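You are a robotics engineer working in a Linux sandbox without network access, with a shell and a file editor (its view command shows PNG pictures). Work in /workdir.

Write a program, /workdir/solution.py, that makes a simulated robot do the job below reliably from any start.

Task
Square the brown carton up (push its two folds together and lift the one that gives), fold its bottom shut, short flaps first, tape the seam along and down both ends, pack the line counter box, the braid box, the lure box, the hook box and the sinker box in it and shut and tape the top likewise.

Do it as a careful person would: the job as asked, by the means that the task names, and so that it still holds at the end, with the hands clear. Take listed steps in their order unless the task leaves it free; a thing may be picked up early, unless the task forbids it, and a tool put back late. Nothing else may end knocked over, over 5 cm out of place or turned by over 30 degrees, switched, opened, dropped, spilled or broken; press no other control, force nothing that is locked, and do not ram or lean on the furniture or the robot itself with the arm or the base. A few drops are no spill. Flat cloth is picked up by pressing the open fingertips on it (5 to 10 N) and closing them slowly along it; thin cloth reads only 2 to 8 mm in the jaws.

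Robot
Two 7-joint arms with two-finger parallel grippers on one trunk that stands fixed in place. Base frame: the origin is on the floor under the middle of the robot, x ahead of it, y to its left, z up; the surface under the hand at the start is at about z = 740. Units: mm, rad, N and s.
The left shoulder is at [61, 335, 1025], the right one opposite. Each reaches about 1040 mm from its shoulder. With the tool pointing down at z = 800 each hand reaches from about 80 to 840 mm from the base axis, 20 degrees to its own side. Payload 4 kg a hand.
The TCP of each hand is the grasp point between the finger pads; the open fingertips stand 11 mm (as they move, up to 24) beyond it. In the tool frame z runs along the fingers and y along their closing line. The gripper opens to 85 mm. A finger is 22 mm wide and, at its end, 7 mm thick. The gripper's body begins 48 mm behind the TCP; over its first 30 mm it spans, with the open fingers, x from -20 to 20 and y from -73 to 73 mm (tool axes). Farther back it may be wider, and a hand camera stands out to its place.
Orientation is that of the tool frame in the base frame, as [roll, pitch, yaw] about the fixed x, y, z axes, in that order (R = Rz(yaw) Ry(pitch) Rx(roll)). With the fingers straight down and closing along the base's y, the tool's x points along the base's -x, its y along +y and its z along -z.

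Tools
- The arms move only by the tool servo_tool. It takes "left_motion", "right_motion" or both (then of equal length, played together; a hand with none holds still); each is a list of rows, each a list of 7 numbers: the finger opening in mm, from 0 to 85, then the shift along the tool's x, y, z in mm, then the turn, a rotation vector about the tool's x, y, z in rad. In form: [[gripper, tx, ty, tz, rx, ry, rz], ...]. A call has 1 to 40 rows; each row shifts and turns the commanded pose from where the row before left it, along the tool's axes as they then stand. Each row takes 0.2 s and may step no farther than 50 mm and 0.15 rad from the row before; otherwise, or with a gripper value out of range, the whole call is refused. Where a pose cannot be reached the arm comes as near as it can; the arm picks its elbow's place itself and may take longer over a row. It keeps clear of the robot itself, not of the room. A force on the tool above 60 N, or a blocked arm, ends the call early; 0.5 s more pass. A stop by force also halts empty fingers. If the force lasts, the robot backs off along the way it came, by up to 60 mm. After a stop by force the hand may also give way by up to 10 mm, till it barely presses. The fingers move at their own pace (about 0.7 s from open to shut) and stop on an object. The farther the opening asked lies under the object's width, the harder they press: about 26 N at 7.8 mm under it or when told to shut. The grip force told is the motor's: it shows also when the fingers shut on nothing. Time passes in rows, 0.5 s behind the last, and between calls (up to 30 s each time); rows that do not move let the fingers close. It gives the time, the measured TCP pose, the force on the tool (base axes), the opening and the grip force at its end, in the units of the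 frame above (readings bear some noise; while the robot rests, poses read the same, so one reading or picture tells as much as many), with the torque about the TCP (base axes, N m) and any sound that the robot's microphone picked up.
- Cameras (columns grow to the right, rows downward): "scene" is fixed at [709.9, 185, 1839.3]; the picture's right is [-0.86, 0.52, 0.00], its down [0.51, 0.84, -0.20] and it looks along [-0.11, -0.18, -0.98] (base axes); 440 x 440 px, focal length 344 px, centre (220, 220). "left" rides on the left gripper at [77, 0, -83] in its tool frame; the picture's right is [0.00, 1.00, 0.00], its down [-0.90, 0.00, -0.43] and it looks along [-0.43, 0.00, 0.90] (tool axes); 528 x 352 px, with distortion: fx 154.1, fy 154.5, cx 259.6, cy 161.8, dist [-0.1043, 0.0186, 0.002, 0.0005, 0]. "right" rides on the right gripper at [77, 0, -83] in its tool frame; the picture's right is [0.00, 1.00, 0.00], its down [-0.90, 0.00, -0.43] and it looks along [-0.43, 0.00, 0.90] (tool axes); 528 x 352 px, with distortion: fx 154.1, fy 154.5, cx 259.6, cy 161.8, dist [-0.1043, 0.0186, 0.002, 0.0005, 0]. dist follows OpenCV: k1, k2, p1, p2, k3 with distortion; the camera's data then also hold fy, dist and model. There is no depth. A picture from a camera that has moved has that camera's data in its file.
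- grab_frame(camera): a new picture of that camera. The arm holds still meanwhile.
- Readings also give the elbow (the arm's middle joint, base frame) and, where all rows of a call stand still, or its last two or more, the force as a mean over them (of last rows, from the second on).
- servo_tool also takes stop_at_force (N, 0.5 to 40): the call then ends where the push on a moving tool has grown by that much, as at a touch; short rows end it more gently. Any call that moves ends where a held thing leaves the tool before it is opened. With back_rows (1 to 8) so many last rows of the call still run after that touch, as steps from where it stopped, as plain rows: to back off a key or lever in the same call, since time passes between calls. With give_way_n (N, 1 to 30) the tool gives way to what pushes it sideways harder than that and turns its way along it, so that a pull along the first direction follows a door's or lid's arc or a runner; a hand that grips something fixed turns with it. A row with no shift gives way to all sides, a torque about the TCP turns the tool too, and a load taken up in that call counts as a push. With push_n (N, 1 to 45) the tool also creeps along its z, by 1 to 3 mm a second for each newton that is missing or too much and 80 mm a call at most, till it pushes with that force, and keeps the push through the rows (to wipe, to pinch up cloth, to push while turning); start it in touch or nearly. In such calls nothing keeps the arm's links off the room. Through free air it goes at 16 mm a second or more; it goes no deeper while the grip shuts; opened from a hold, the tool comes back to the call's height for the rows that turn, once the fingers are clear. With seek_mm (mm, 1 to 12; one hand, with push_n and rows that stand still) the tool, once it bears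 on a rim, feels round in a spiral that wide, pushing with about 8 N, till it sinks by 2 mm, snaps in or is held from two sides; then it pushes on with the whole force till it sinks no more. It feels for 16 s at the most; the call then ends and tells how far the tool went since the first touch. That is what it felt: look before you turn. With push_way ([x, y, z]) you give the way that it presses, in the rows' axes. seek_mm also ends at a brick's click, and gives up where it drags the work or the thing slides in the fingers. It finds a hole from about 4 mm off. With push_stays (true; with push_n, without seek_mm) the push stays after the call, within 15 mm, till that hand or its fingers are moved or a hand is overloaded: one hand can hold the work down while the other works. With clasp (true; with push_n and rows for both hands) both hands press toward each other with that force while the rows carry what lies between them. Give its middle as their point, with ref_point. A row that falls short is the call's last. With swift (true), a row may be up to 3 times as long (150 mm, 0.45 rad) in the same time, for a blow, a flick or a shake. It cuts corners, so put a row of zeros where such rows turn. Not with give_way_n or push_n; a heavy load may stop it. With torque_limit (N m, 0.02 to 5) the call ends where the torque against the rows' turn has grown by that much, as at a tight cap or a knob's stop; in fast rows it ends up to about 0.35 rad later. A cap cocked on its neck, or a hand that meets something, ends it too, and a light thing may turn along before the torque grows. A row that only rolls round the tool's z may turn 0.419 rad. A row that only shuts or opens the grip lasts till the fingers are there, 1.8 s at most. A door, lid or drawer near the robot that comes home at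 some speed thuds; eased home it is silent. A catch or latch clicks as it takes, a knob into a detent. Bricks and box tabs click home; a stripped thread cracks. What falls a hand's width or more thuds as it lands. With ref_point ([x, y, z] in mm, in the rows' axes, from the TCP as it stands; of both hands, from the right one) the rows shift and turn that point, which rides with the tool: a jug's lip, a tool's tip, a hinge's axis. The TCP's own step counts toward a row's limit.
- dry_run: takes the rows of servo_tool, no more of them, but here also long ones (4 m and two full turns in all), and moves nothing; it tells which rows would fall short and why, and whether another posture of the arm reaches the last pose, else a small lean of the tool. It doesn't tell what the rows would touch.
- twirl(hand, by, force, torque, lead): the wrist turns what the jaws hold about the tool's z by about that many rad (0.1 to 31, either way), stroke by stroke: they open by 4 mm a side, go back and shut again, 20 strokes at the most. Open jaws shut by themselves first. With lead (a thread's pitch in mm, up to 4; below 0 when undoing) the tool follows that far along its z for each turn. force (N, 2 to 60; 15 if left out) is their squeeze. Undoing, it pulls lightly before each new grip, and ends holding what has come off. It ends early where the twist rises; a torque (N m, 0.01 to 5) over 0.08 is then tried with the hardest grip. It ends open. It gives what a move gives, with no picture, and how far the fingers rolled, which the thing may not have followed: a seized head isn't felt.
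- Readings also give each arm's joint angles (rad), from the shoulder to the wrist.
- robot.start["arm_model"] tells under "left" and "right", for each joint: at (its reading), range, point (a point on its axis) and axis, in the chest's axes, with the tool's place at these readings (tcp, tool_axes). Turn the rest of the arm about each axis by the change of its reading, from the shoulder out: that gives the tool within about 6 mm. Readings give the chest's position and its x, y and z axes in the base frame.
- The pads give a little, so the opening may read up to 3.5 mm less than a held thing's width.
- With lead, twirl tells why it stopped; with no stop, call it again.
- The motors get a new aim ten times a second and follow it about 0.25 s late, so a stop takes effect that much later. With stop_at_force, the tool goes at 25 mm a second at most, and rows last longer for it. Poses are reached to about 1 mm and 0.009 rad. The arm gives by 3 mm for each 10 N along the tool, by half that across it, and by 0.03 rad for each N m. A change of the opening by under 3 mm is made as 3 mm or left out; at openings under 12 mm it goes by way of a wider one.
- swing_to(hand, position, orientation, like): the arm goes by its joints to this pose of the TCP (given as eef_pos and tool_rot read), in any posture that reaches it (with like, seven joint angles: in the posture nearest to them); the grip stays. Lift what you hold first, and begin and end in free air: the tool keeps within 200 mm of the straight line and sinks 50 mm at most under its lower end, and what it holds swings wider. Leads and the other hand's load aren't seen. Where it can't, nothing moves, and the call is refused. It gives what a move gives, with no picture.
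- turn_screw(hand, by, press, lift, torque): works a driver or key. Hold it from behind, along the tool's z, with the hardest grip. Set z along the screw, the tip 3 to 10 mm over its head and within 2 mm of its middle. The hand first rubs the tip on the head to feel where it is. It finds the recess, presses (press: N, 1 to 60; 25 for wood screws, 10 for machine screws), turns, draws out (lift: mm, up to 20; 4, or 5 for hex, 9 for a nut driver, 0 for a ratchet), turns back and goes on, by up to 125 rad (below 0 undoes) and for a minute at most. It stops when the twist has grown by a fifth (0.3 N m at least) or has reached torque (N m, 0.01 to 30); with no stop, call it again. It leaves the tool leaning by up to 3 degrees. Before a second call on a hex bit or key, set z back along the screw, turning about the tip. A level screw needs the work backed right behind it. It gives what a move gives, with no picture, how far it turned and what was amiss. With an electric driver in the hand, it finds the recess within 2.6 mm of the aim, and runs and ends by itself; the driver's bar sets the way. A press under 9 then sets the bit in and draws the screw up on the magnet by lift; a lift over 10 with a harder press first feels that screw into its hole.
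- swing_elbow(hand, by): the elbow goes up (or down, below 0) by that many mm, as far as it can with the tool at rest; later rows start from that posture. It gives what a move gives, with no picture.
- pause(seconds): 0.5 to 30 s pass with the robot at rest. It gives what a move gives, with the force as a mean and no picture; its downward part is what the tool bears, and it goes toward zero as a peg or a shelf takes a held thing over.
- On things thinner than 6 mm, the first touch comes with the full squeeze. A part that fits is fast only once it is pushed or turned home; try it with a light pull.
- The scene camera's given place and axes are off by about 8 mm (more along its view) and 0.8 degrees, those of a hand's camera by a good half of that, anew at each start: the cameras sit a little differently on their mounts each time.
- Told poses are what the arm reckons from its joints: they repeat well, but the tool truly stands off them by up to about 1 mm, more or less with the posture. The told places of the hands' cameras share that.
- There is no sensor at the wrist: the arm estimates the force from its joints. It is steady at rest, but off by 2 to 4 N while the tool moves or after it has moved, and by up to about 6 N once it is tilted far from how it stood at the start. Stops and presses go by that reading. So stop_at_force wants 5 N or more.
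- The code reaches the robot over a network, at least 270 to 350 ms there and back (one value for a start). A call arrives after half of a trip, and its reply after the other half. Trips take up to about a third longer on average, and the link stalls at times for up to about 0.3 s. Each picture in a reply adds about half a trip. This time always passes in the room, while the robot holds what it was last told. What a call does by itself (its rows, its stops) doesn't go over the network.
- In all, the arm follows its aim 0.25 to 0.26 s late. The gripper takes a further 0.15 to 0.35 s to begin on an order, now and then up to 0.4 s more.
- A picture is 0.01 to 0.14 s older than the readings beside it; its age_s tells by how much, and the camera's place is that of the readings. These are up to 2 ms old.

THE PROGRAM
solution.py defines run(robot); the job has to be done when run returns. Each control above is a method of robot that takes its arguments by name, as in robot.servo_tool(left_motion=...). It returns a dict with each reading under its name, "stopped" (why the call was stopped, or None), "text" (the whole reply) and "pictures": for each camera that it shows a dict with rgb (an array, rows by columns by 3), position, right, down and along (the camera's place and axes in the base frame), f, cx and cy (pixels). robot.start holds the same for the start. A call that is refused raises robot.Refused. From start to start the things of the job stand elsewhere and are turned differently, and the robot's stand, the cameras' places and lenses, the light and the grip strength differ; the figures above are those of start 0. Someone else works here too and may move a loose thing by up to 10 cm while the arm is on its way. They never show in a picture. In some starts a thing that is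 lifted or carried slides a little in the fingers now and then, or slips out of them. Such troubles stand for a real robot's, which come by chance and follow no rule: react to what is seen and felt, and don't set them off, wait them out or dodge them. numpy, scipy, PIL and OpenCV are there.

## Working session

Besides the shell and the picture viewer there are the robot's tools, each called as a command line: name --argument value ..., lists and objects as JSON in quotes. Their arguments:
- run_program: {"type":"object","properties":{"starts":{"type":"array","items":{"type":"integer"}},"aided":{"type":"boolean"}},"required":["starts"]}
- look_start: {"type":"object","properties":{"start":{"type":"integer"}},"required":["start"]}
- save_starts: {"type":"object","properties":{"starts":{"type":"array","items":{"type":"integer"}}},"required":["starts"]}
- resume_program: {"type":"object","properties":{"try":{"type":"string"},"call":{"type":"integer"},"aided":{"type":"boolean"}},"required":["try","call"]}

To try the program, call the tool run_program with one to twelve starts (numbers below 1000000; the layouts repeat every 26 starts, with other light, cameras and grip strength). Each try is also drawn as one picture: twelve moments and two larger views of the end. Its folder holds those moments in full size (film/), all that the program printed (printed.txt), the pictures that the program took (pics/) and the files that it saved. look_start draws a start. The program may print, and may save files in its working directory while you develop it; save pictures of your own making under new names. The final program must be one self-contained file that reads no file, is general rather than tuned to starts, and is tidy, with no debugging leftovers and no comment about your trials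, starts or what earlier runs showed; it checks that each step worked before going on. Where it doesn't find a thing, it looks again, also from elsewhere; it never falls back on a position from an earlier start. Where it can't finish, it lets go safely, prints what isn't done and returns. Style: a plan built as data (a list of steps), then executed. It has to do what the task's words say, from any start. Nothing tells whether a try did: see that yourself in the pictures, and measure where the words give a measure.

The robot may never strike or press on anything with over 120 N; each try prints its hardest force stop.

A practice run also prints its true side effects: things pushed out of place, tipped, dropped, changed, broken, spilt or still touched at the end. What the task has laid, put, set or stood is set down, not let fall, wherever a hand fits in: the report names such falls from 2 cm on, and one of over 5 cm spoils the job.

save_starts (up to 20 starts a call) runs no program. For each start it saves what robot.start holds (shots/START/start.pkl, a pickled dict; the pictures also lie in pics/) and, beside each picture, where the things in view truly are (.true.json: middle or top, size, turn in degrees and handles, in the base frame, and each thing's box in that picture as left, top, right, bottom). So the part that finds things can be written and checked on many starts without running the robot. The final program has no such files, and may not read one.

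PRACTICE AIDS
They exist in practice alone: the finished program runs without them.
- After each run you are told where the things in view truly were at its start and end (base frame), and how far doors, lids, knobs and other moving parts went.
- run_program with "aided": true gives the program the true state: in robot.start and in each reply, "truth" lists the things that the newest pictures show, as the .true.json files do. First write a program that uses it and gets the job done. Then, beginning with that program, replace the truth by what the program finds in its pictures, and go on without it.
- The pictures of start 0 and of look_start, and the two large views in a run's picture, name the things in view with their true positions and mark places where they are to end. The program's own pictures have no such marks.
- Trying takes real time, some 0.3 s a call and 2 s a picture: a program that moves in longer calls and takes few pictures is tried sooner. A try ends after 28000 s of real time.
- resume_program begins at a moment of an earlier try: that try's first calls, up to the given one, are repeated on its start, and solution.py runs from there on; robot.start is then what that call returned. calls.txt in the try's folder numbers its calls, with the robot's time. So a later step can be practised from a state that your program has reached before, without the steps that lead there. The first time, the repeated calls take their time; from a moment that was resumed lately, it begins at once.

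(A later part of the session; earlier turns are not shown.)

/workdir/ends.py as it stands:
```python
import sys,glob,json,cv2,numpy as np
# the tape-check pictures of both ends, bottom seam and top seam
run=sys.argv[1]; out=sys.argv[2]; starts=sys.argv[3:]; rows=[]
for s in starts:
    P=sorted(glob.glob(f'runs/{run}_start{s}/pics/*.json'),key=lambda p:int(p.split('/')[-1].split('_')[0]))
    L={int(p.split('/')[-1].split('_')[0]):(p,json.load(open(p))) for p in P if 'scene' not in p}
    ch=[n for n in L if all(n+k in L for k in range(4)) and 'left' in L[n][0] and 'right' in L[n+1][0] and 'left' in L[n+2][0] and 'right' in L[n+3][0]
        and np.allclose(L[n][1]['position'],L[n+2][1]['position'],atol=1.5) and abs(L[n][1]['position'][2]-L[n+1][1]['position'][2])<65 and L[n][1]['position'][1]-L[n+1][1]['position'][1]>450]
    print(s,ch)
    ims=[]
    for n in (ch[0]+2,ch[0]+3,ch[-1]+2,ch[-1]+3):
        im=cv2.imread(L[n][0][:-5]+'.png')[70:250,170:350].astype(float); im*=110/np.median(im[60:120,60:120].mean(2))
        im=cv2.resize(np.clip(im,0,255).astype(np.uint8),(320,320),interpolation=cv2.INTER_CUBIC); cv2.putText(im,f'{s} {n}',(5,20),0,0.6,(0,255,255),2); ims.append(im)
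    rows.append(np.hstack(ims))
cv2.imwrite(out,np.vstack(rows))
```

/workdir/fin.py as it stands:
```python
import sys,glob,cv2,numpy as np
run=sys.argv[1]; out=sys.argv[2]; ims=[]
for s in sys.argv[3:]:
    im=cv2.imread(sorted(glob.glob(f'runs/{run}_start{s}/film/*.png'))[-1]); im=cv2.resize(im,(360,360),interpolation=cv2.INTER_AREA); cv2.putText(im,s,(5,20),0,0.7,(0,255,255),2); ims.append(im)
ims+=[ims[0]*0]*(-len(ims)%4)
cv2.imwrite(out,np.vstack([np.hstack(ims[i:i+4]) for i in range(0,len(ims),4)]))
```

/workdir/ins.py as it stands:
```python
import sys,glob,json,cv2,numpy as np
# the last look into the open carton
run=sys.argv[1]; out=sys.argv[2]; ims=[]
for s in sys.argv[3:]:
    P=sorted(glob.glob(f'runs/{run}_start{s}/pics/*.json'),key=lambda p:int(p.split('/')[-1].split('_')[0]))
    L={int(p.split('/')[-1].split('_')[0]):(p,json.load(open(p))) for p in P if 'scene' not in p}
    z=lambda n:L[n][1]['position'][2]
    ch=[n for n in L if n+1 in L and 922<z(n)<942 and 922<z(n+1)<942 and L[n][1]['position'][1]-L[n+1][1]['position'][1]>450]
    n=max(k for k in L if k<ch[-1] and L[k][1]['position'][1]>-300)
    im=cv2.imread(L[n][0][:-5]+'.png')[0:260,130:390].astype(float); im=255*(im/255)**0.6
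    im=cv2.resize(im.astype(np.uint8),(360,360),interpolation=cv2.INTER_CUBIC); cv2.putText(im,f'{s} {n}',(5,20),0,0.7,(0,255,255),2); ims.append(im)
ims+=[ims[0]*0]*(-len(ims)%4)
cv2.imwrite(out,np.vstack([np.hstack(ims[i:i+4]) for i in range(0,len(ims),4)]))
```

run_program --starts '[4180,4181,4182,4183,4184,4185,4186,4187,4188,4189,4190,4191]'

```text
start 4180: the program ran to its end; ended at 1196 s after 572 calls; force stops 0; side effects: none; picture: runs/100_start4180/film.png
truly, at the start (base frame, mm): line counter box middle [509.0, -200.0, 760.0], turned -169.0 degrees; brown carton inside top [631.0, 177.0, 818.0], turned -128.0 degrees; braid box middle [463.0, -115.0, 758.0], turned -142.0 degrees; lure box middle [400.0, -64.0, 754.0], turned -141.0 degrees; hook box middle [308.0, -52.0, 752.0], turned -41.0 degrees; sinker box middle [326.0, 43.0, 754.0], turned -110.0 degrees; brown carton back top flap middle [646.0, -23.0, 751.0], turned to 0.0 degrees (shut 90.0, open 0.0); brown carton back wall middle [575.0, 31.0, 751.0], turned to 178.0 degrees (shut 90.0, open 0.0); brown carton left bottom flap middle [621.0, 229.0, 748.0], turned to 0.0 degrees (shut 90.0, open 0.0); brown carton front bottom flap middle [596.0, 204.0, 742.0], turned to 0.0 degrees (shut 90.0, open 0.0); brown carton back bottom flap middle [505.0, 85.0, 751.0], turned to 0.0 degrees (shut 90.0, open 0.0); carton leaflet middle [787.0, -250.0, 825.0], turned -142.0 degrees; brown carton left wall middle [688.0, 178.0, 748.0], turned to 2.0 degrees (shut 90.0, open 0.0); brown carton front top flap middle [737.0, 96.0, 742.0], turned to 0.0 degrees (shut 90.0, open 0.0)
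truly, at the end (base frame, mm): brown carton middle [681.0, 102.0, 792.0], turned -86.0 degrees; brown carton left wall middle [596.0, 205.0, 792.0], turned to 88.2 degrees (shut 90.0, open 0.0)
truly, parts that move: brown carton back top flap turns from 90 (shut) to 0 (open) degrees: 0 at the start, -4.1 to 90.3 on the way, 90.2 at the end; brown carton back wall turns from 90 (shut) to 0 (open) degrees: 178 at the start, 45 to 178 on the way, 91.8 at the end; brown carton left bottom flap turns from 90 (shut) to 0 (open) degrees: 0 at the start, 0 to 135.3 on the way, 89.7 at the end; brown carton front bottom flap turns from 90 (shut) to 0 (open) degrees: 0 at the start, 0 to 90.3 on the way, 90 at the end; brown carton back bottom flap turns from 90 (shut) to 0 (open) degrees: 0 at the start, -2.5 to 90.3 on the way, 90 at the end; brown carton left wall turns from 90 (shut) to 0 (open) degrees: 2 at the start, 2 to 135 on the way, 88.2 at the end; brown carton front top flap turns from 90 (shut) to 0 (open) degrees: 0 at the start, -0.6 to 90.3 on the way, 90.3 at the end; brown carton left top flap turns from 90 (shut) to 0 (open) degrees: 0 at the start, 0 to 129 on the way, 90 at the end
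The carton is packed and taped.

start 4181: the program ran to its end; ended at 1323 s after 620 calls; force stops 0; side effects: none; picture: runs/100_start4181/film.png
truly, at the start (base frame, mm): line counter box middle [712.0, -216.0, 760.0], turned -172.0 degrees; brown carton inside top [706.0, 228.0, 818.0], turned -124.0 degrees; braid box middle [526.0, -150.0, 758.0], turned -156.0 degrees; lure box middle [412.0, -72.0, 754.0], turned -46.0 degrees; hook box middle [656.0, -125.0, 752.0], turned -61.0 degrees; sinker box middle [475.0, -24.0, 754.0], turned 46.0 degrees; brown carton back bottom flap middle [586.0, 127.0, 751.0], turned to 0.0 degrees (shut 90.0, open 0.0); brown carton back wall middle [660.0, 78.0, 751.0], turned to 178.0 degrees (shut 90.0, open 0.0); brown carton back top flap middle [734.0, 29.0, 751.0], turned to 0.0 degrees (shut 90.0, open 0.0); brown carton front bottom flap middle [670.0, 252.0, 742.0], turned to 0.0 degrees (shut 90.0, open 0.0); brown carton left bottom flap middle [692.0, 279.0, 748.0], turned to 0.0 degrees (shut 90.0, open 0.0)
truly, at the end (base frame, mm): brown carton middle [725.0, 76.0, 792.0], turned -93.0 degrees
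truly, parts that move: brown carton back bottom flap turns from 90 (shut) to 0 (open) degrees: 0 at the start, -2.9 to 90.3 on the way, 90 at the end; brown carton back wall turns from 90 (shut) to 0 (open) degrees: 178 at the start, 45 to 178 on the way, 92.5 at the end; brown carton back top flap turns from 90 (shut) to 0 (open) degrees: 0 at the start, -2.1 to 90.3 on the way, 90.2 at the end; brown carton front bottom flap turns from 90 (shut) to 0 (open) degrees: 0 at the start, 0 to 90.3 on the way, 90 at the end; brown carton left bottom flap turns from 90 (shut) to 0 (open) degrees: 0 at the start, 0 to 130.1 on the way, 89.7 at the end; brown carton left wall turns from 90 (shut) to 0 (open) degrees: 2 at the start, 2 to 135 on the way, 87.5 at the end; brown carton left top flap turns from 90 (shut) to 0 (open) degrees: 0 at the start, 0 to 126.3 on the way, 90 at the end; brown carton front top flap turns from 90 (shut) to 0 (open) degrees: 0 at the start, 0 to 90.3 on the way, 90.3 at the end
The carton is packed and taped.

start 4182: the program ran to its end; ended at 1325 s after 617 calls; force stops 0; side effects: none; picture: runs/100_start4182/film.png
truly, at the start (base frame, mm): line counter box middle [597.0, -157.0, 760.0], turned 7.0 degrees; brown carton inside top [687.0, 236.0, 818.0], turned -152.0 degrees; braid box middle [462.0, -132.0, 758.0], turned -17.0 degrees; lure box middle [442.0, -25.0, 754.0], turned -134.0 degrees; hook box middle [391.0, 9.0, 752.0], turned -125.0 degrees; sinker box middle [375.0, 111.0, 754.0], turned 88.0 degrees; brown carton back bottom flap middle [534.0, 205.0, 751.0], turned to 0.0 degrees (shut 90.0, open 0.0); brown carton front bottom flap middle [667.0, 275.0, 742.0], turned to 0.0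 degrees (shut 90.0, open 0.0); brown carton left bottom flap middle [699.0, 288.0, 748.0], turned to 0.0 degrees (shut 90.0, open 0.0); brown carton back wall middle [576.0, 126.0, 751.0], turned to 178.0 degrees (shut 90.0, open 0.0); brown carton left wall middle [739.0, 213.0, 748.0], turned to 2.0 degrees (shut 90.0, open 0.0); brown carton back top flap middle [618.0, 48.0, 751.0], turned to 0.0 degrees (shut 90.0, open 0.0); brown carton front top flap middle [750.0, 118.0, 742.0], turned to 0.0 degrees (shut 90.0, open 0.0); brown carton left top flap middle [779.0, 138.0, 748.0], turned to 0.0 degrees (shut 90.0, open 0.0)
truly, at the end (base frame, mm): brown carton middle [709.0, 100.0, 792.0], turned -87.0 degrees
truly, parts that move: brown carton back bottom flap turns from 90 (shut) to 0 (open) degrees: 0 at the start, -2.4 to 90.3 on the way, 90 at the end; brown carton front bottom flap turns from 90 (shut) to 0 (open) degrees: 0 at the start, 0 to 90.3 on the way, 90 at the end; brown carton left bottom flap turns from 90 (shut) to 0 (open) degrees: 0 at the start, 0 to 133.6 on the way, 89.7 at the end; brown carton back wall turns from 90 (shut) to 0 (open) degrees: 178 at the start, 45 to 178 on the way, 92.5 at the end; brown carton left wall turns from 90 (shut) to 0 (open) degrees: 2 at the start, 2 to 135 on the way, 87.5 at the end; brown carton back top flap turns from 90 (shut) to 0 (open) degrees: 0 at the start, -3.2 to 90.6 on the way, 90.2 at the end; brown carton front top flap turns from 90 (shut) to 0 (open) degrees: 0 at the start, 0 to 90.3 on the way, 90.3 at the end; brown carton left top flap turns from 90 (shut) to 0 (open) degrees: 0 at the start, 0 to 131.1 on the way, 90 at the end
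At 905 s a thing has slipped out of the left hand.
At 1161 s a thing has slipped out of the left hand.
The carton is packed and taped.

start 4183: the program ran to its end; ended at 1201 s after 569 calls; force stops 0; side effects: none; picture: runs/100_start4183/film.png
truly, at the start (base frame, mm): line counter box middle [520.0, -219.0, 760.0], turned -72.0 degrees; brown carton inside top [556.0, 258.0, 818.0], turned -126.0 degrees; braid box middle [432.0, -148.0, 758.0], turned -115.0 degrees; lure box middle [482.0, -59.0, 754.0], turned -25.0 degrees; hook box middle [340.0, -43.0, 752.0], turned -119.0 degrees; sinker box middle [332.0, 56.0, 754.0], turned 35.0 degrees; brown carton left bottom flap middle [544.0, 310.0, 748.0], turned to 0.0 degrees (shut 90.0, open 0.0); brown carton front bottom flap middle [520.0, 284.0, 742.0], turned to 0.0 degrees (shut 90.0, open 0.0); brown carton left wall middle [613.0, 259.0, 748.0], turned to 2.0 degrees (shut 90.0, open 0.0); brown carton back top flap middle [574.0, 58.0, 751.0], turned to 0.0 degrees (shut 90.0, open 0.0); brown carton back bottom flap middle [431.0, 163.0, 751.0], turned to 0.0 degrees (shut 90.0, open 0.0); brown carton back wall middle [503.0, 111.0, 751.0], turned to 178.0 degrees (shut 90.0, open 0.0); brown carton left top flap middle [681.0, 209.0, 748.0], turned to 0.0 degrees (shut 90.0, open 0.0); brown carton front top flap middle [663.0, 179.0, 742.0], turned to 0.0 degrees (shut 90.0, open 0.0)
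truly, at the end (base frame, mm): brown carton middle [719.0, 126.0, 792.0], turned -81.0 degrees; brown carton left wall middle [627.0, 222.0, 792.0], turned to 87.6 degrees (shut 90.0, open 0.0)
truly, parts that move: brown carton left bottom flap turns from 90 (shut) to 0 (open) degrees: 0 at the start, 0 to 133.1 on the way, 89.7 at the end; brown carton front bottom flap turns from 90 (shut) to 0 (open) degrees: 0 at the start, 0 to 90.3 on the way, 90 at the end; brown carton left wall turns from 90 (shut) to 0 (open) degrees: 2 at the start, 2 to 135 on the way, 87.6 at the end; brown carton back top flap turns from 90 (shut) to 0 (open) degrees: 0 at the start, -4.8 to 90.6 on the way, 90.3 at the end; brown carton back bottom flap turns from 90 (shut) to 0 (open) degrees: 0 at the start, -2.7 to 90.3 on the way, 90 at the end; brown carton back wall turns from 90 (shut) to 0 (open) degrees: 178 at the start, 45 to 178 on the way, 92.4 at the end; brown carton left top flap turns from 90 (shut) to 0 (open) degrees: 0 at the start, 0 to 127.8 on the way, 90 at the end; brown carton front top flap turns from 90 (shut) to 0 (open) degrees: 0 at the start, -0.4 to 90.3 on the way, 90.3 at the end
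The carton is packed and taped.

start 4184: the program ran to its end; ended at 1396 s after 669 calls; force stops 0; side effects: none; picture: runs/100_start4184/film.png
truly, at the start (base frame, mm): line counter box middle [636.0, -325.0, 760.0], turned 118.0 degrees; brown carton inside top [680.0, 104.0, 818.0], turned -144.0 degrees; braid box middle [737.0, -158.0, 758.0], turned -160.0 degrees; lure box middle [536.0, -224.0, 754.0], turned -34.0 degrees; hook box middle [445.0, -159.0, 752.0], turned 79.0 degrees; sinker box middle [371.0, -100.0, 754.0], turned 133.0 degrees; brown carton back bottom flap middle [533.0, 52.0, 751.0], turned to 0.0 degrees (shut 90.0, open 0.0); brown carton right bottom flap middle [506.0, 29.0, 744.0], turned to -0.0 degrees (shut 90.0, open 0.0); brown carton back wall middle [584.0, -20.0, 751.0], turned to 178.0 degrees (shut 90.0, open 0.0); brown carton back top flap middle [636.0, -92.0, 751.0], turned to 0.0 degrees (shut 90.0, open 0.0); brown carton front bottom flap middle [654.0, 140.0, 742.0], turned to 0.0 degrees (shut 90.0, open 0.0); brown carton left bottom flap middle [685.0, 157.0, 748.0], turned to 0.0 degrees (shut 90.0, open 0.0); brown carton left wall middle [735.0, 88.0, 748.0], turned to 2.0 degrees (shut 90.0, open 0.0); brown carton front top flap middle [758.0, -5.0, 742.0], turned to 0.0 degrees (shut 90.0, open 0.0)
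truly, at the end (base frame, mm): brown carton middle [678.0, -6.0, 792.0], turned -105.0 degrees; brown carton right wall middle [574.0, -97.0, 792.0], turned to 87.8 degrees (shut 90.0, open 0.0)
truly, parts that move: brown carton back bottom flap turns from 90 (shut) to 0 (open) degrees: 0 at the start, -2.7 to 90.3 on the way, 90 at the end; brown carton right bottom flap turns from 90 (shut) to 0 (open) degrees: -0 at the start, -0 to 131.8 on the way, 89.7 at the end; brown carton back wall turns from 90 (shut) to 0 (open) degrees: 178 at the start, 45 to 178 on the way, 92.2 at the end; brown carton back top flap turns from 90 (shut) to 0 (open) degrees: 0 at the start, -3.2 to 90.4 on the way, 90.2 at the end; brown carton front bottom flap turns from 90 (shut) to 0 (open) degrees: 0 at the start, 0 to 90.3 on the way, 90 at the end; brown carton left bottom flap turns from 90 (shut) to 0 (open) degrees: 0 at the start, 0 to 134.3 on the way, 89.7 at the end; brown carton left wall turns from 90 (shut) to 0 (open) degrees: 2 at the start, 2 to 135 on the way, 87.8 at the end; brown carton front top flap turns from 90 (shut) to 0 (open) degrees: 0 at the start, -0.8 to 90.3 on the way, 90.3 at the end
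At 680 s a thing has slipped out of the right hand.
The carton is packed and taped.

start 4185: the program ran to its end; ended at 1294 s after 605 calls; force stops 0; side effects: none; picture: runs/100_start4185/film.png
truly, at the start (base frame, mm): line counter box middle [631.0, -112.0, 760.0], turned -153.0 degrees; brown carton inside top [721.0, 295.0, 818.0], turned -129.0 degrees; braid box middle [532.0, 3.0, 758.0], turned -109.0 degrees; lure box middle [461.0, -86.0, 754.0], turned -58.0 degrees; hook box middle [371.0, 14.0, 752.0], turned -32.0 degrees; sinker box middle [424.0, 75.0, 754.0], turned -163.0 degrees; brown carton front bottom flap middle [687.0, 323.0, 742.0], turned to 0.0 degrees (shut 90.0, open 0.0); brown carton left bottom flap middle [712.0, 348.0, 748.0], turned to 0.0 degrees (shut 90.0, open 0.0); brown carton back bottom flap middle [591.0, 207.0, 751.0], turned to 0.0 degrees (shut 90.0, open 0.0); brown carton left wall middle [777.0, 294.0, 748.0], turned to 2.0 degrees (shut 90.0, open 0.0); brown carton back wall middle [660.0, 151.0, 751.0], turned to 178.0 degrees (shut 90.0, open 0.0); brown carton back top flap middle [728.0, 94.0, 751.0], turned to 0.0 degrees (shut 90.0, open 0.0); brown carton left top flap middle [843.0, 240.0, 748.0], turned to 0.0 degrees (shut 90.0, open 0.0); brown carton front top flap middle [824.0, 210.0, 742.0], turned to 0.0 degrees (shut 90.0, open 0.0)
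truly, at the end (base frame, mm): brown carton middle [731.0, 145.0, 792.0], turned -78.0 degrees; brown carton left wall middle [633.0, 235.0, 792.0], turned to 87.6 degrees (shut 90.0, open 0.0)
truly, parts that move: brown carton front bottom flap turns from 90 (shut) to 0 (open) degrees: 0 at the start, 0 to 90.3 on the way, 90 at the end; brown carton left bottom flap turns from 90 (shut) to 0 (open) degrees: 0 at the start, 0 to 133.9 on the way, 89.7 at the end; brown carton back bottom flap turns from 90 (shut) to 0 (open) degrees: 0 at the start, -2.6 to 90.3 on the way, 90 at the end; brown carton left wall turns from 90 (shut) to 0 (open) degrees: 2 at the start, 2 to 135 on the way, 87.6 at the end; brown carton back wall turns from 90 (shut) to 0 (open) degrees: 178 at the start, 45 to 178 on the way, 92.4 at the end; brown carton back top flap turns from 90 (shut) to 0 (open) degrees: 0 at the start, -2.7 to 90.3 on the way, 90.2 at the end; brown carton left top flap turns from 90 (shut) to 0 (open) degrees: 0 at the start, 0 to 129.9 on the way, 90 at the end; brown carton front top flap turns from 90 (shut) to 0 (open) degrees: 0 at the start, 0 to 90.3 on the way, 90.3 at the end
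The carton is packed and taped.

start 4186: the program ran to its end; ended at 1241 s after 588 calls; force stops 0; side effects: none; picture: runs/100_start4186/film.png
truly, at the start (base frame, mm): line counter box middle [600.0, -205.0, 760.0], turned 102.0 degrees; brown carton inside top [731.0, 266.0, 818.0], turned -151.0 degrees; braid box middle [676.0, -33.0, 758.0], turned -44.0 degrees; lure box middle [444.0, -69.0, 754.0], turned -107.0 degrees; hook box middle [491.0, 42.0, 752.0], turned -137.0 degrees; sinker box middle [410.0, 55.0, 754.0], turned -139.0 degrees; brown carton back bottom flap middle [579.0, 231.0, 751.0], turned to 0.0 degrees (shut 90.0, open 0.0); brown carton front bottom flap middle [710.0, 304.0, 742.0], turned to 0.0 degrees (shut 90.0, open 0.0); brown carton left bottom flap middle [742.0, 318.0, 748.0], turned to 0.0 degrees (shut 90.0, open 0.0); brown carton back wall middle [623.0, 153.0, 751.0], turned to 178.0 degrees (shut 90.0, open 0.0); brown carton left wall middle [784.0, 244.0, 748.0], turned to 2.0 degrees (shut 90.0, open 0.0); brown carton back top flap middle [666.0, 76.0, 751.0], turned to 0.0 degrees (shut 90.0, open 0.0); carton leaflet middle [854.0, -264.0, 825.0], turned -135.0 degrees; brown carton front top flap middle [797.0, 150.0, 742.0], turned to 0.0 degrees (shut 90.0, open 0.0); brown carton left top flap middle [826.0, 170.0, 748.0], turned to 0.0 degrees (shut 90.0, open 0.0)
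truly, at the end (base frame, mm): brown carton middle [696.0, 193.0, 792.0], turned -71.0 degrees; brown carton left wall middle [588.0, 271.0, 792.0], turned to 87.8 degrees (shut 90.0, open 0.0); brown carton left top flap middle [602.0, 235.0, 839.0], turned to 90.0 degrees (shut 90.0, open 0.0)
truly, parts that move: brown carton back bottom flap turns from 90 (shut) to 0 (open) degrees: 0 at the start, -2.3 to 90.3 on the way, 90 at the end; brown carton front bottom flap turns from 90 (shut) to 0 (open) degrees: 0 at the start, 0 to 90.8 on the way, 90 at the end; brown carton left bottom flap turns from 90 (shut) to 0 (open) degrees: 0 at the start, 0 to 133.4 on the way, 89.7 at the end; brown carton back wall turns from 90 (shut) to 0 (open) degrees: 178 at the start, 45 to 178 on the way, 92.2 at the end; brown carton left wall turns from 90 (shut) to 0 (open) degrees: 2 at the start, 2 to 135 on the way, 87.8 at the end; brown carton back top flap turns from 90 (shut) to 0 (open) degrees: 0 at the start, -3.3 to 90.6 on the way, 90.2 at the end; brown carton front top flap turns from 90 (shut) to 0 (open) degrees: 0 at the start, -1.6 to 90.3 on the way, 90.3 at the end; brown carton left top flap turns from 90 (shut) to 0 (open) degrees: 0 at the start, -0.8 to 129 on the way, 90 at the end
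The carton is packed and taped.

start 4187: the program ran to its end; ended at 1233 s after 578 calls; force stops 0; side effects: none; picture: runs/100_start4187/film.png
truly, at the start (base frame, mm): line counter box middle [602.0, -210.0, 760.0], turned -167.0 degrees; brown carton inside top [676.0, 161.0, 818.0], turned -149.0 degrees; braid box middle [501.0, -163.0, 758.0], turned 88.0 degrees; lure box middle [448.0, -89.0, 754.0], turned -140.0 degrees; hook box middle [378.0, -70.0, 752.0], turned -138.0 degrees; sinker box middle [344.0, 2.0, 754.0], turned -31.0 degrees; brown carton back top flap middle [617.0, -31.0, 751.0], turned to 0.0 degrees (shut 90.0, open 0.0); brown carton back wall middle [571.0, 45.0, 751.0], turned to 178.0 degrees (shut 90.0, open 0.0); brown carton back bottom flap middle [525.0, 121.0, 751.0], turned to 0.0 degrees (shut 90.0, open 0.0); brown carton front bottom flap middle [653.0, 199.0, 742.0], turned to 0.0 degrees (shut 90.0, open 0.0); brown carton left bottom flap middle [685.0, 214.0, 748.0], turned to 0.0 degrees (shut 90.0, open 0.0); brown carton front top flap middle [745.0, 47.0, 742.0], turned to 0.0 degrees (shut 90.0, open 0.0); carton leaflet middle [875.0, -262.0, 825.0], turned -135.0 degrees; brown carton left wall middle [729.0, 141.0, 748.0], turned to 2.0 degrees (shut 90.0, open 0.0); brown carton left top flap middle [773.0, 68.0, 748.0], turned to 0.0 degrees (shut 90.0, open 0.0)
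truly, at the end (base frame, mm): brown carton middle [715.0, 101.0, 792.0], turned -88.0 degrees
truly, parts that move: brown carton back top flap turns from 90 (shut) to 0 (open) degrees: 0 at the start, -2.1 to 90.3 on the way, 90.2 at the end; brown carton back wall turns from 90 (shut) to 0 (open) degrees: 178 at the start, 45 to 178 on the way, 92 at the end; brown carton back bottom flap turns from 90 (shut) to 0 (open) degrees: 0 at the start, -2.6 to 90.3 on the way, 90 at the end; brown carton front bottom flap turns from 90 (shut) to 0 (open) degrees: 0 at the start, 0 to 90.3 on the way, 90 at the end; brown carton left bottom flap turns from 90 (shut) to 0 (open) degrees: 0 at the start, 0 to 136.2 on the way, 89.7 at the end; brown carton front top flap turns from 90 (shut) to 0 (open) degrees: 0 at the start, 0 to 90.3 on the way, 90.3 at the end; brown carton left wall turns from 90 (shut) to 0 (open) degrees: 2 at the start, 2 to 135 on the way, 88 at the end; brown carton left top flap turns from 90 (shut) to 0 (open) degrees: 0 at the start, 0 to 129.2 on the way, 90 at the end
The carton is packed and taped.

start 4188: the program ran to its end; ended at 1281 s after 582 calls; force stops 0; side effects: none; picture: runs/100_start4188/film.png
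truly, at the start (base frame, mm): line counter box middle [602.0, -220.0, 760.0], turned 145.0 degrees; brown carton inside top [688.0, 91.0, 818.0], turned -165.0 degrees; braid box middle [455.0, -205.0, 758.0], turned 139.0 degrees; lure box middle [347.0, -116.0, 754.0], turned -54.0 degrees; hook box middle [671.0, -170.0, 752.0], turned 112.0 degrees; sinker box middle [396.0, -31.0, 754.0], turned 51.0 degrees; brown carton back top flap middle [576.0, -76.0, 751.0], turned to 0.0 degrees (shut 90.0, open 0.0); brown carton back bottom flap middle [531.0, 96.0, 751.0], turned to 0.0 degrees (shut 90.0, open 0.0); brown carton back wall middle [554.0, 10.0, 751.0], turned to 178.0 degrees (shut 90.0, open 0.0); brown carton front bottom flap middle [676.0, 134.0, 742.0], turned to 0.0 degrees (shut 90.0, open 0.0); brown carton left bottom flap middle [711.0, 139.0, 748.0], turned to 0.0 degrees (shut 90.0, open 0.0); brown carton front top flap middle [721.0, -38.0, 742.0], turned to 0.0 degrees (shut 90.0, open 0.0); brown carton left wall middle [733.0, 57.0, 748.0], turned to 2.0 degrees (shut 90.0, open 0.0); brown carton left top flap middle [754.0, -26.0, 748.0], turned to 0.0 degrees (shut 90.0, open 0.0); carton leaflet middle [878.0, -315.0, 825.0], turned -137.0 degrees
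truly, at the end (base frame, mm): brown carton middle [703.0, 71.0, 792.0], turned -92.0 degrees
truly, parts that move: brown carton back top flap turns from 90 (shut) to 0 (open) degrees: 0 at the start, -4.2 to 90.6 on the way, 90.2 at the end; brown carton back bottom flap turns from 90 (shut) to 0 (open) degrees: 0 at the start, -2.6 to 90.3 on the way, 90 at the end; brown carton back wall turns from 90 (shut) to 0 (open) degrees: 178 at the start, 45 to 178 on the way, 92.3 at the end; brown carton front bottom flap turns from 90 (shut) to 0 (open) degrees: 0 at the start, 0 to 90.3 on the way, 90 at the end; brown carton left bottom flap turns from 90 (shut) to 0 (open) degrees: 0 at the start, 0 to 133.9 on the way, 89.7 at the end; brown carton front top flap turns from 90 (shut) to 0 (open) degrees: 0 at the start, 0 to 90.3 on the way, 90.3 at the end; brown carton left wall turns from 90 (shut) to 0 (open) degrees: 2 at the start, 2 to 135 on the way, 87.7 at the end; brown carton left top flap turns from 90 (shut) to 0 (open) degrees: 0 at the start, 0 to 127 on the way, 90 at the end
The carton is packed and taped.

start 4189: the program ran to its end; ended at 1211 s after 556 calls; force stops 0; side effects: none; picture: runs/100_start4189/film.png
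truly, at the start (base frame, mm): line counter box middle [485.0, -221.0, 760.0], turned -37.0 degrees; brown carton inside top [535.0, 264.0, 818.0], turned -135.0 degrees; braid box middle [423.0, -109.0, 758.0], turned -115.0 degrees; lure box middle [678.0, -30.0, 754.0], turned -95.0 degrees; hook box middle [344.0, -64.0, 752.0], turned -113.0 degrees; sinker box middle [293.0, 20.0, 754.0], turned -136.0 degrees; brown carton left bottom flap middle [532.0, 317.0, 748.0], turned to 0.0 degrees (shut 90.0, open 0.0); brown carton front bottom flap middle [504.0, 295.0, 742.0], turned to 0.0 degrees (shut 90.0, open 0.0); brown carton left wall middle [592.0, 257.0, 748.0], turned to 2.0 degrees (shut 90.0, open 0.0); brown carton back top flap middle [523.0, 63.0, 751.0], turned to 0.0 degrees (shut 90.0, open 0.0); brown carton left top flap middle [651.0, 196.0, 748.0], turned to 0.0 degrees (shut 90.0, open 0.0); brown carton back bottom flap middle [398.0, 189.0, 751.0], turned to 0.0 degrees (shut 90.0, open 0.0); brown carton front top flap middle [629.0, 169.0, 742.0], turned to 0.0 degrees (shut 90.0, open 0.0); brown carton back wall middle [460.0, 126.0, 751.0], turned to 178.0 degrees (shut 90.0, open 0.0); carton leaflet middle [814.0, -243.0, 825.0], turned -136.0 degrees
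truly, at the end (base frame, mm): brown carton middle [604.0, 99.0, 792.0], turned -88.0 degrees; brown carton left wall middle [523.0, 205.0, 792.0], turned to 87.5 degrees (shut 90.0, open 0.0); brown carton left top flap middle [526.0, 167.0, 839.0], turned to 90.0 degrees (shut 90.0, open 0.0)
truly, parts that move: brown carton left bottom flap turns from 90 (shut) to 0 (open) degrees: 0 at the start, 0 to 130.8 on the way, 89.7 at the end; brown carton front bottom flap turns from 90 (shut) to 0 (open) degrees: 0 at the start, 0 to 90.3 on the way, 90 at the end; brown carton left wall turns from 90 (shut) to 0 (open) degrees: 2 at the start, 2 to 135 on the way, 87.5 at the end; brown carton back top flap turns from 90 (shut) to 0 (open) degrees: 0 at the start, -4.3 to 90.6 on the way, 90.2 at the end; brown carton left top flap turns from 90 (shut) to 0 (open) degrees: 0 at the start, 0 to 128.1 on the way, 90 at the end; brown carton back bottom flap turns from 90 (shut) to 0 (open) degrees: 0 at the start, -2.4 to 90.3 on the way, 90.1 at the end; brown carton front top flap turns from 90 (shut) to 0 (open) degrees: 0 at the start, 0 to 90.3 on the way, 90.3 at the end; brown carton back wall turns from 90 (shut) to 0 (open) degrees: 178 at the start, 45 to 178 on the way, 92.5 at the end
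The carton is packed and taped.

start 4190: the program ran to its end; ended at 1151 s after 549 calls; force stops 0; side effects: none; picture: runs/100_start4190/film.png
truly, at the start (base frame, mm): line counter box middle [513.0, -251.0, 760.0], turned 64.0 degrees; brown carton inside top [619.0, 230.0, 818.0], turned -135.0 degrees; braid box middle [497.0, -80.0, 758.0], turned -42.0 degrees; lure box middle [428.0, -128.0, 754.0], turned 106.0 degrees; hook box middle [606.0, -115.0, 752.0], turned -115.0 degrees; sinker box middle [336.0, 93.0, 754.0], turned 129.0 degrees; brown carton back bottom flap middle [482.0, 155.0, 751.0], turned to 0.0 degrees (shut 90.0, open 0.0); brown carton front bottom flap middle [588.0, 261.0, 742.0], turned to 0.0 degrees (shut 90.0, open 0.0); brown carton left bottom flap middle [615.0, 283.0, 748.0], turned to 0.0 degrees (shut 90.0, open 0.0); brown carton back wall middle [545.0, 92.0, 751.0], turned to 178.0 degrees (shut 90.0, open 0.0); brown carton left wall middle [675.0, 223.0, 748.0], turned to 2.0 degrees (shut 90.0, open 0.0); brown carton back top flap middle [607.0, 29.0, 751.0], turned to 0.0 degrees (shut 90.0, open 0.0); brown carton front top flap middle [713.0, 135.0, 742.0], turned to 0.0 degrees (shut 90.0, open 0.0); brown carton left top flap middle [735.0, 163.0, 748.0], turned to 0.0 degrees (shut 90.0, open 0.0)
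truly, at the end (base frame, mm): brown carton middle [704.0, 128.0, 792.0], turned -83.0 degrees; brown carton left wall middle [614.0, 227.0, 792.0], turned to 87.8 degrees (shut 90.0, open 0.0); brown carton left top flap middle [620.0, 189.0, 839.0], turned to 90.0 degrees (shut 90.0, open 0.0)
truly, parts that move: brown carton back bottom flap turns from 90 (shut) to 0 (open) degrees: 0 at the start, -2.6 to 90.3 on the way, 90 at the end; brown carton front bottom flap turns from 90 (shut) to 0 (open) degrees: 0 at the start, 0 to 90.3 on the way, 90 at the end; brown carton left bottom flap turns from 90 (shut) to 0 (open) degrees: 0 at the start, 0 to 134.2 on the way, 89.7 at the end; brown carton back wall turns from 90 (shut) to 0 (open) degrees: 178 at the start, 45 to 178 on the way, 92.2 at the end; brown carton left wall turns from 90 (shut) to 0 (open) degrees: 2 at the start, 2 to 135 on the way, 87.8 at the end; brown carton back top flap turns from 90 (shut) to 0 (open) degrees: 0 at the start, -3.9 to 90.5 on the way, 90.1 at the end; brown carton front top flap turns from 90 (shut) to 0 (open) degrees: 0 at the start, -1.1 to 90.3 on the way, 90.3 at the end; brown carton left top flap turns from 90 (shut) to 0 (open) degrees: 0 at the start, 0 to 129.9 on the way, 90 at the end
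The carton is packed and taped.

start 4191: the program ran to its end; ended at 1315 s after 602 calls; force stops 0; side effects: none; picture: runs/100_start4191/film.png
truly, at the start (base frame, mm): line counter box middle [491.0, -165.0, 760.0], turned -22.0 degrees; brown carton inside top [608.0, 260.0, 818.0], turned -117.0 degrees; braid box middle [612.0, -109.0, 758.0], turned -58.0 degrees; lure box middle [459.0, -55.0, 754.0], turned -132.0 degrees; hook box middle [386.0, -27.0, 752.0], turned -150.0 degrees; sinker box middle [311.0, 44.0, 754.0], turned -143.0 degrees; brown carton left bottom flap middle [588.0, 310.0, 748.0], turned to 0.0 degrees (shut 90.0, open 0.0); brown carton front bottom flap middle [568.0, 281.0, 742.0], turned to 0.0 degrees (shut 90.0, open 0.0); brown carton back top flap middle [657.0, 66.0, 751.0], turned to 0.0 degrees (shut 90.0, open 0.0); brown carton back wall middle [578.0, 107.0, 751.0], turned to 178.0 degrees (shut 90.0, open 0.0); brown carton left wall middle [663.0, 271.0, 748.0], turned to 2.0 degrees (shut 90.0, open 0.0); brown carton back bottom flap middle [499.0, 148.0, 751.0], turned to 0.0 degrees (shut 90.0, open 0.0); carton leaflet middle [827.0, -207.0, 825.0], turned -133.0 degrees; brown carton left top flap middle [739.0, 232.0, 748.0], turned to 0.0 degrees (shut 90.0, open 0.0); brown carton front top flap middle [726.0, 199.0, 742.0], turned to 0.0 degrees (shut 90.0, open 0.0)
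truly, at the end (base frame, mm): brown carton middle [700.0, 154.0, 792.0], turned -76.0 degrees; brown carton left wall middle [600.0, 242.0, 792.0], turned to 87.5 degrees (shut 90.0, open 0.0); brown carton left top flap middle [610.0, 205.0, 839.0], turned to 90.0 degrees (shut 90.0, open 0.0)
truly, parts that move: brown carton left bottom flap turns from 90 (shut) to 0 (open) degrees: 0 at the start, 0 to 133.2 on the way, 89.7 at the end; brown carton front bottom flap turns from 90 (shut) to 0 (open) degrees: 0 at the start, 0 to 90.3 on the way, 90 at the end; brown carton back top flap turns from 90 (shut) to 0 (open) degrees: 0 at the start, -2.3 to 90.3 on the way, 90.2 at the end; brown carton back wall turns from 90 (shut) to 0 (open) degrees: 178 at the start, 45 to 178 on the way, 92.5 at the end; brown carton left wall turns from 90 (shut) to 0 (open) degrees: 2 at the start, 2 to 135 on the way, 87.5 at the end; brown carton back bottom flap turns from 90 (shut) to 0 (open) degrees: 0 at the start, -2.5 to 90.3 on the way, 90 at the end; brown carton left top flap turns from 90 (shut) to 0 (open) degrees: 0 at the start, 0 to 127 on the way, 90 at the end; brown carton front top flap turns from 90 (shut) to 0 (open) degrees: 0 at the start, 0 to 90.3 on the way, 90.3 at the end
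The carton is packed and taped.
```

```bash
cd /workdir; S="4180 4181 4182 4183 4184 4185 4186 4187 4188 4189 4190 4191"; python ins.py 100 v/i.png $S; python fin.py 100 v/f.png $S; python ends.py 100 v/e1.png 4180 4181 4182 4183; python ends.py 100 v/e2.png 4184 4185 4186 4187; python ends.py 100 v/e3.png 4188 4189 4190 4191
```

```text
4180 [250, 592]
4181 [271, 631]
4182 [245, 638]
4183 [247, 591]
4184 [275, 682]
4185 [269, 612]
4186 [255, 607]
4187 [244, 600]
4188 [263, 605]
4189 [228, 574]
4190 [228, 569]
4191 [261, 620]
```

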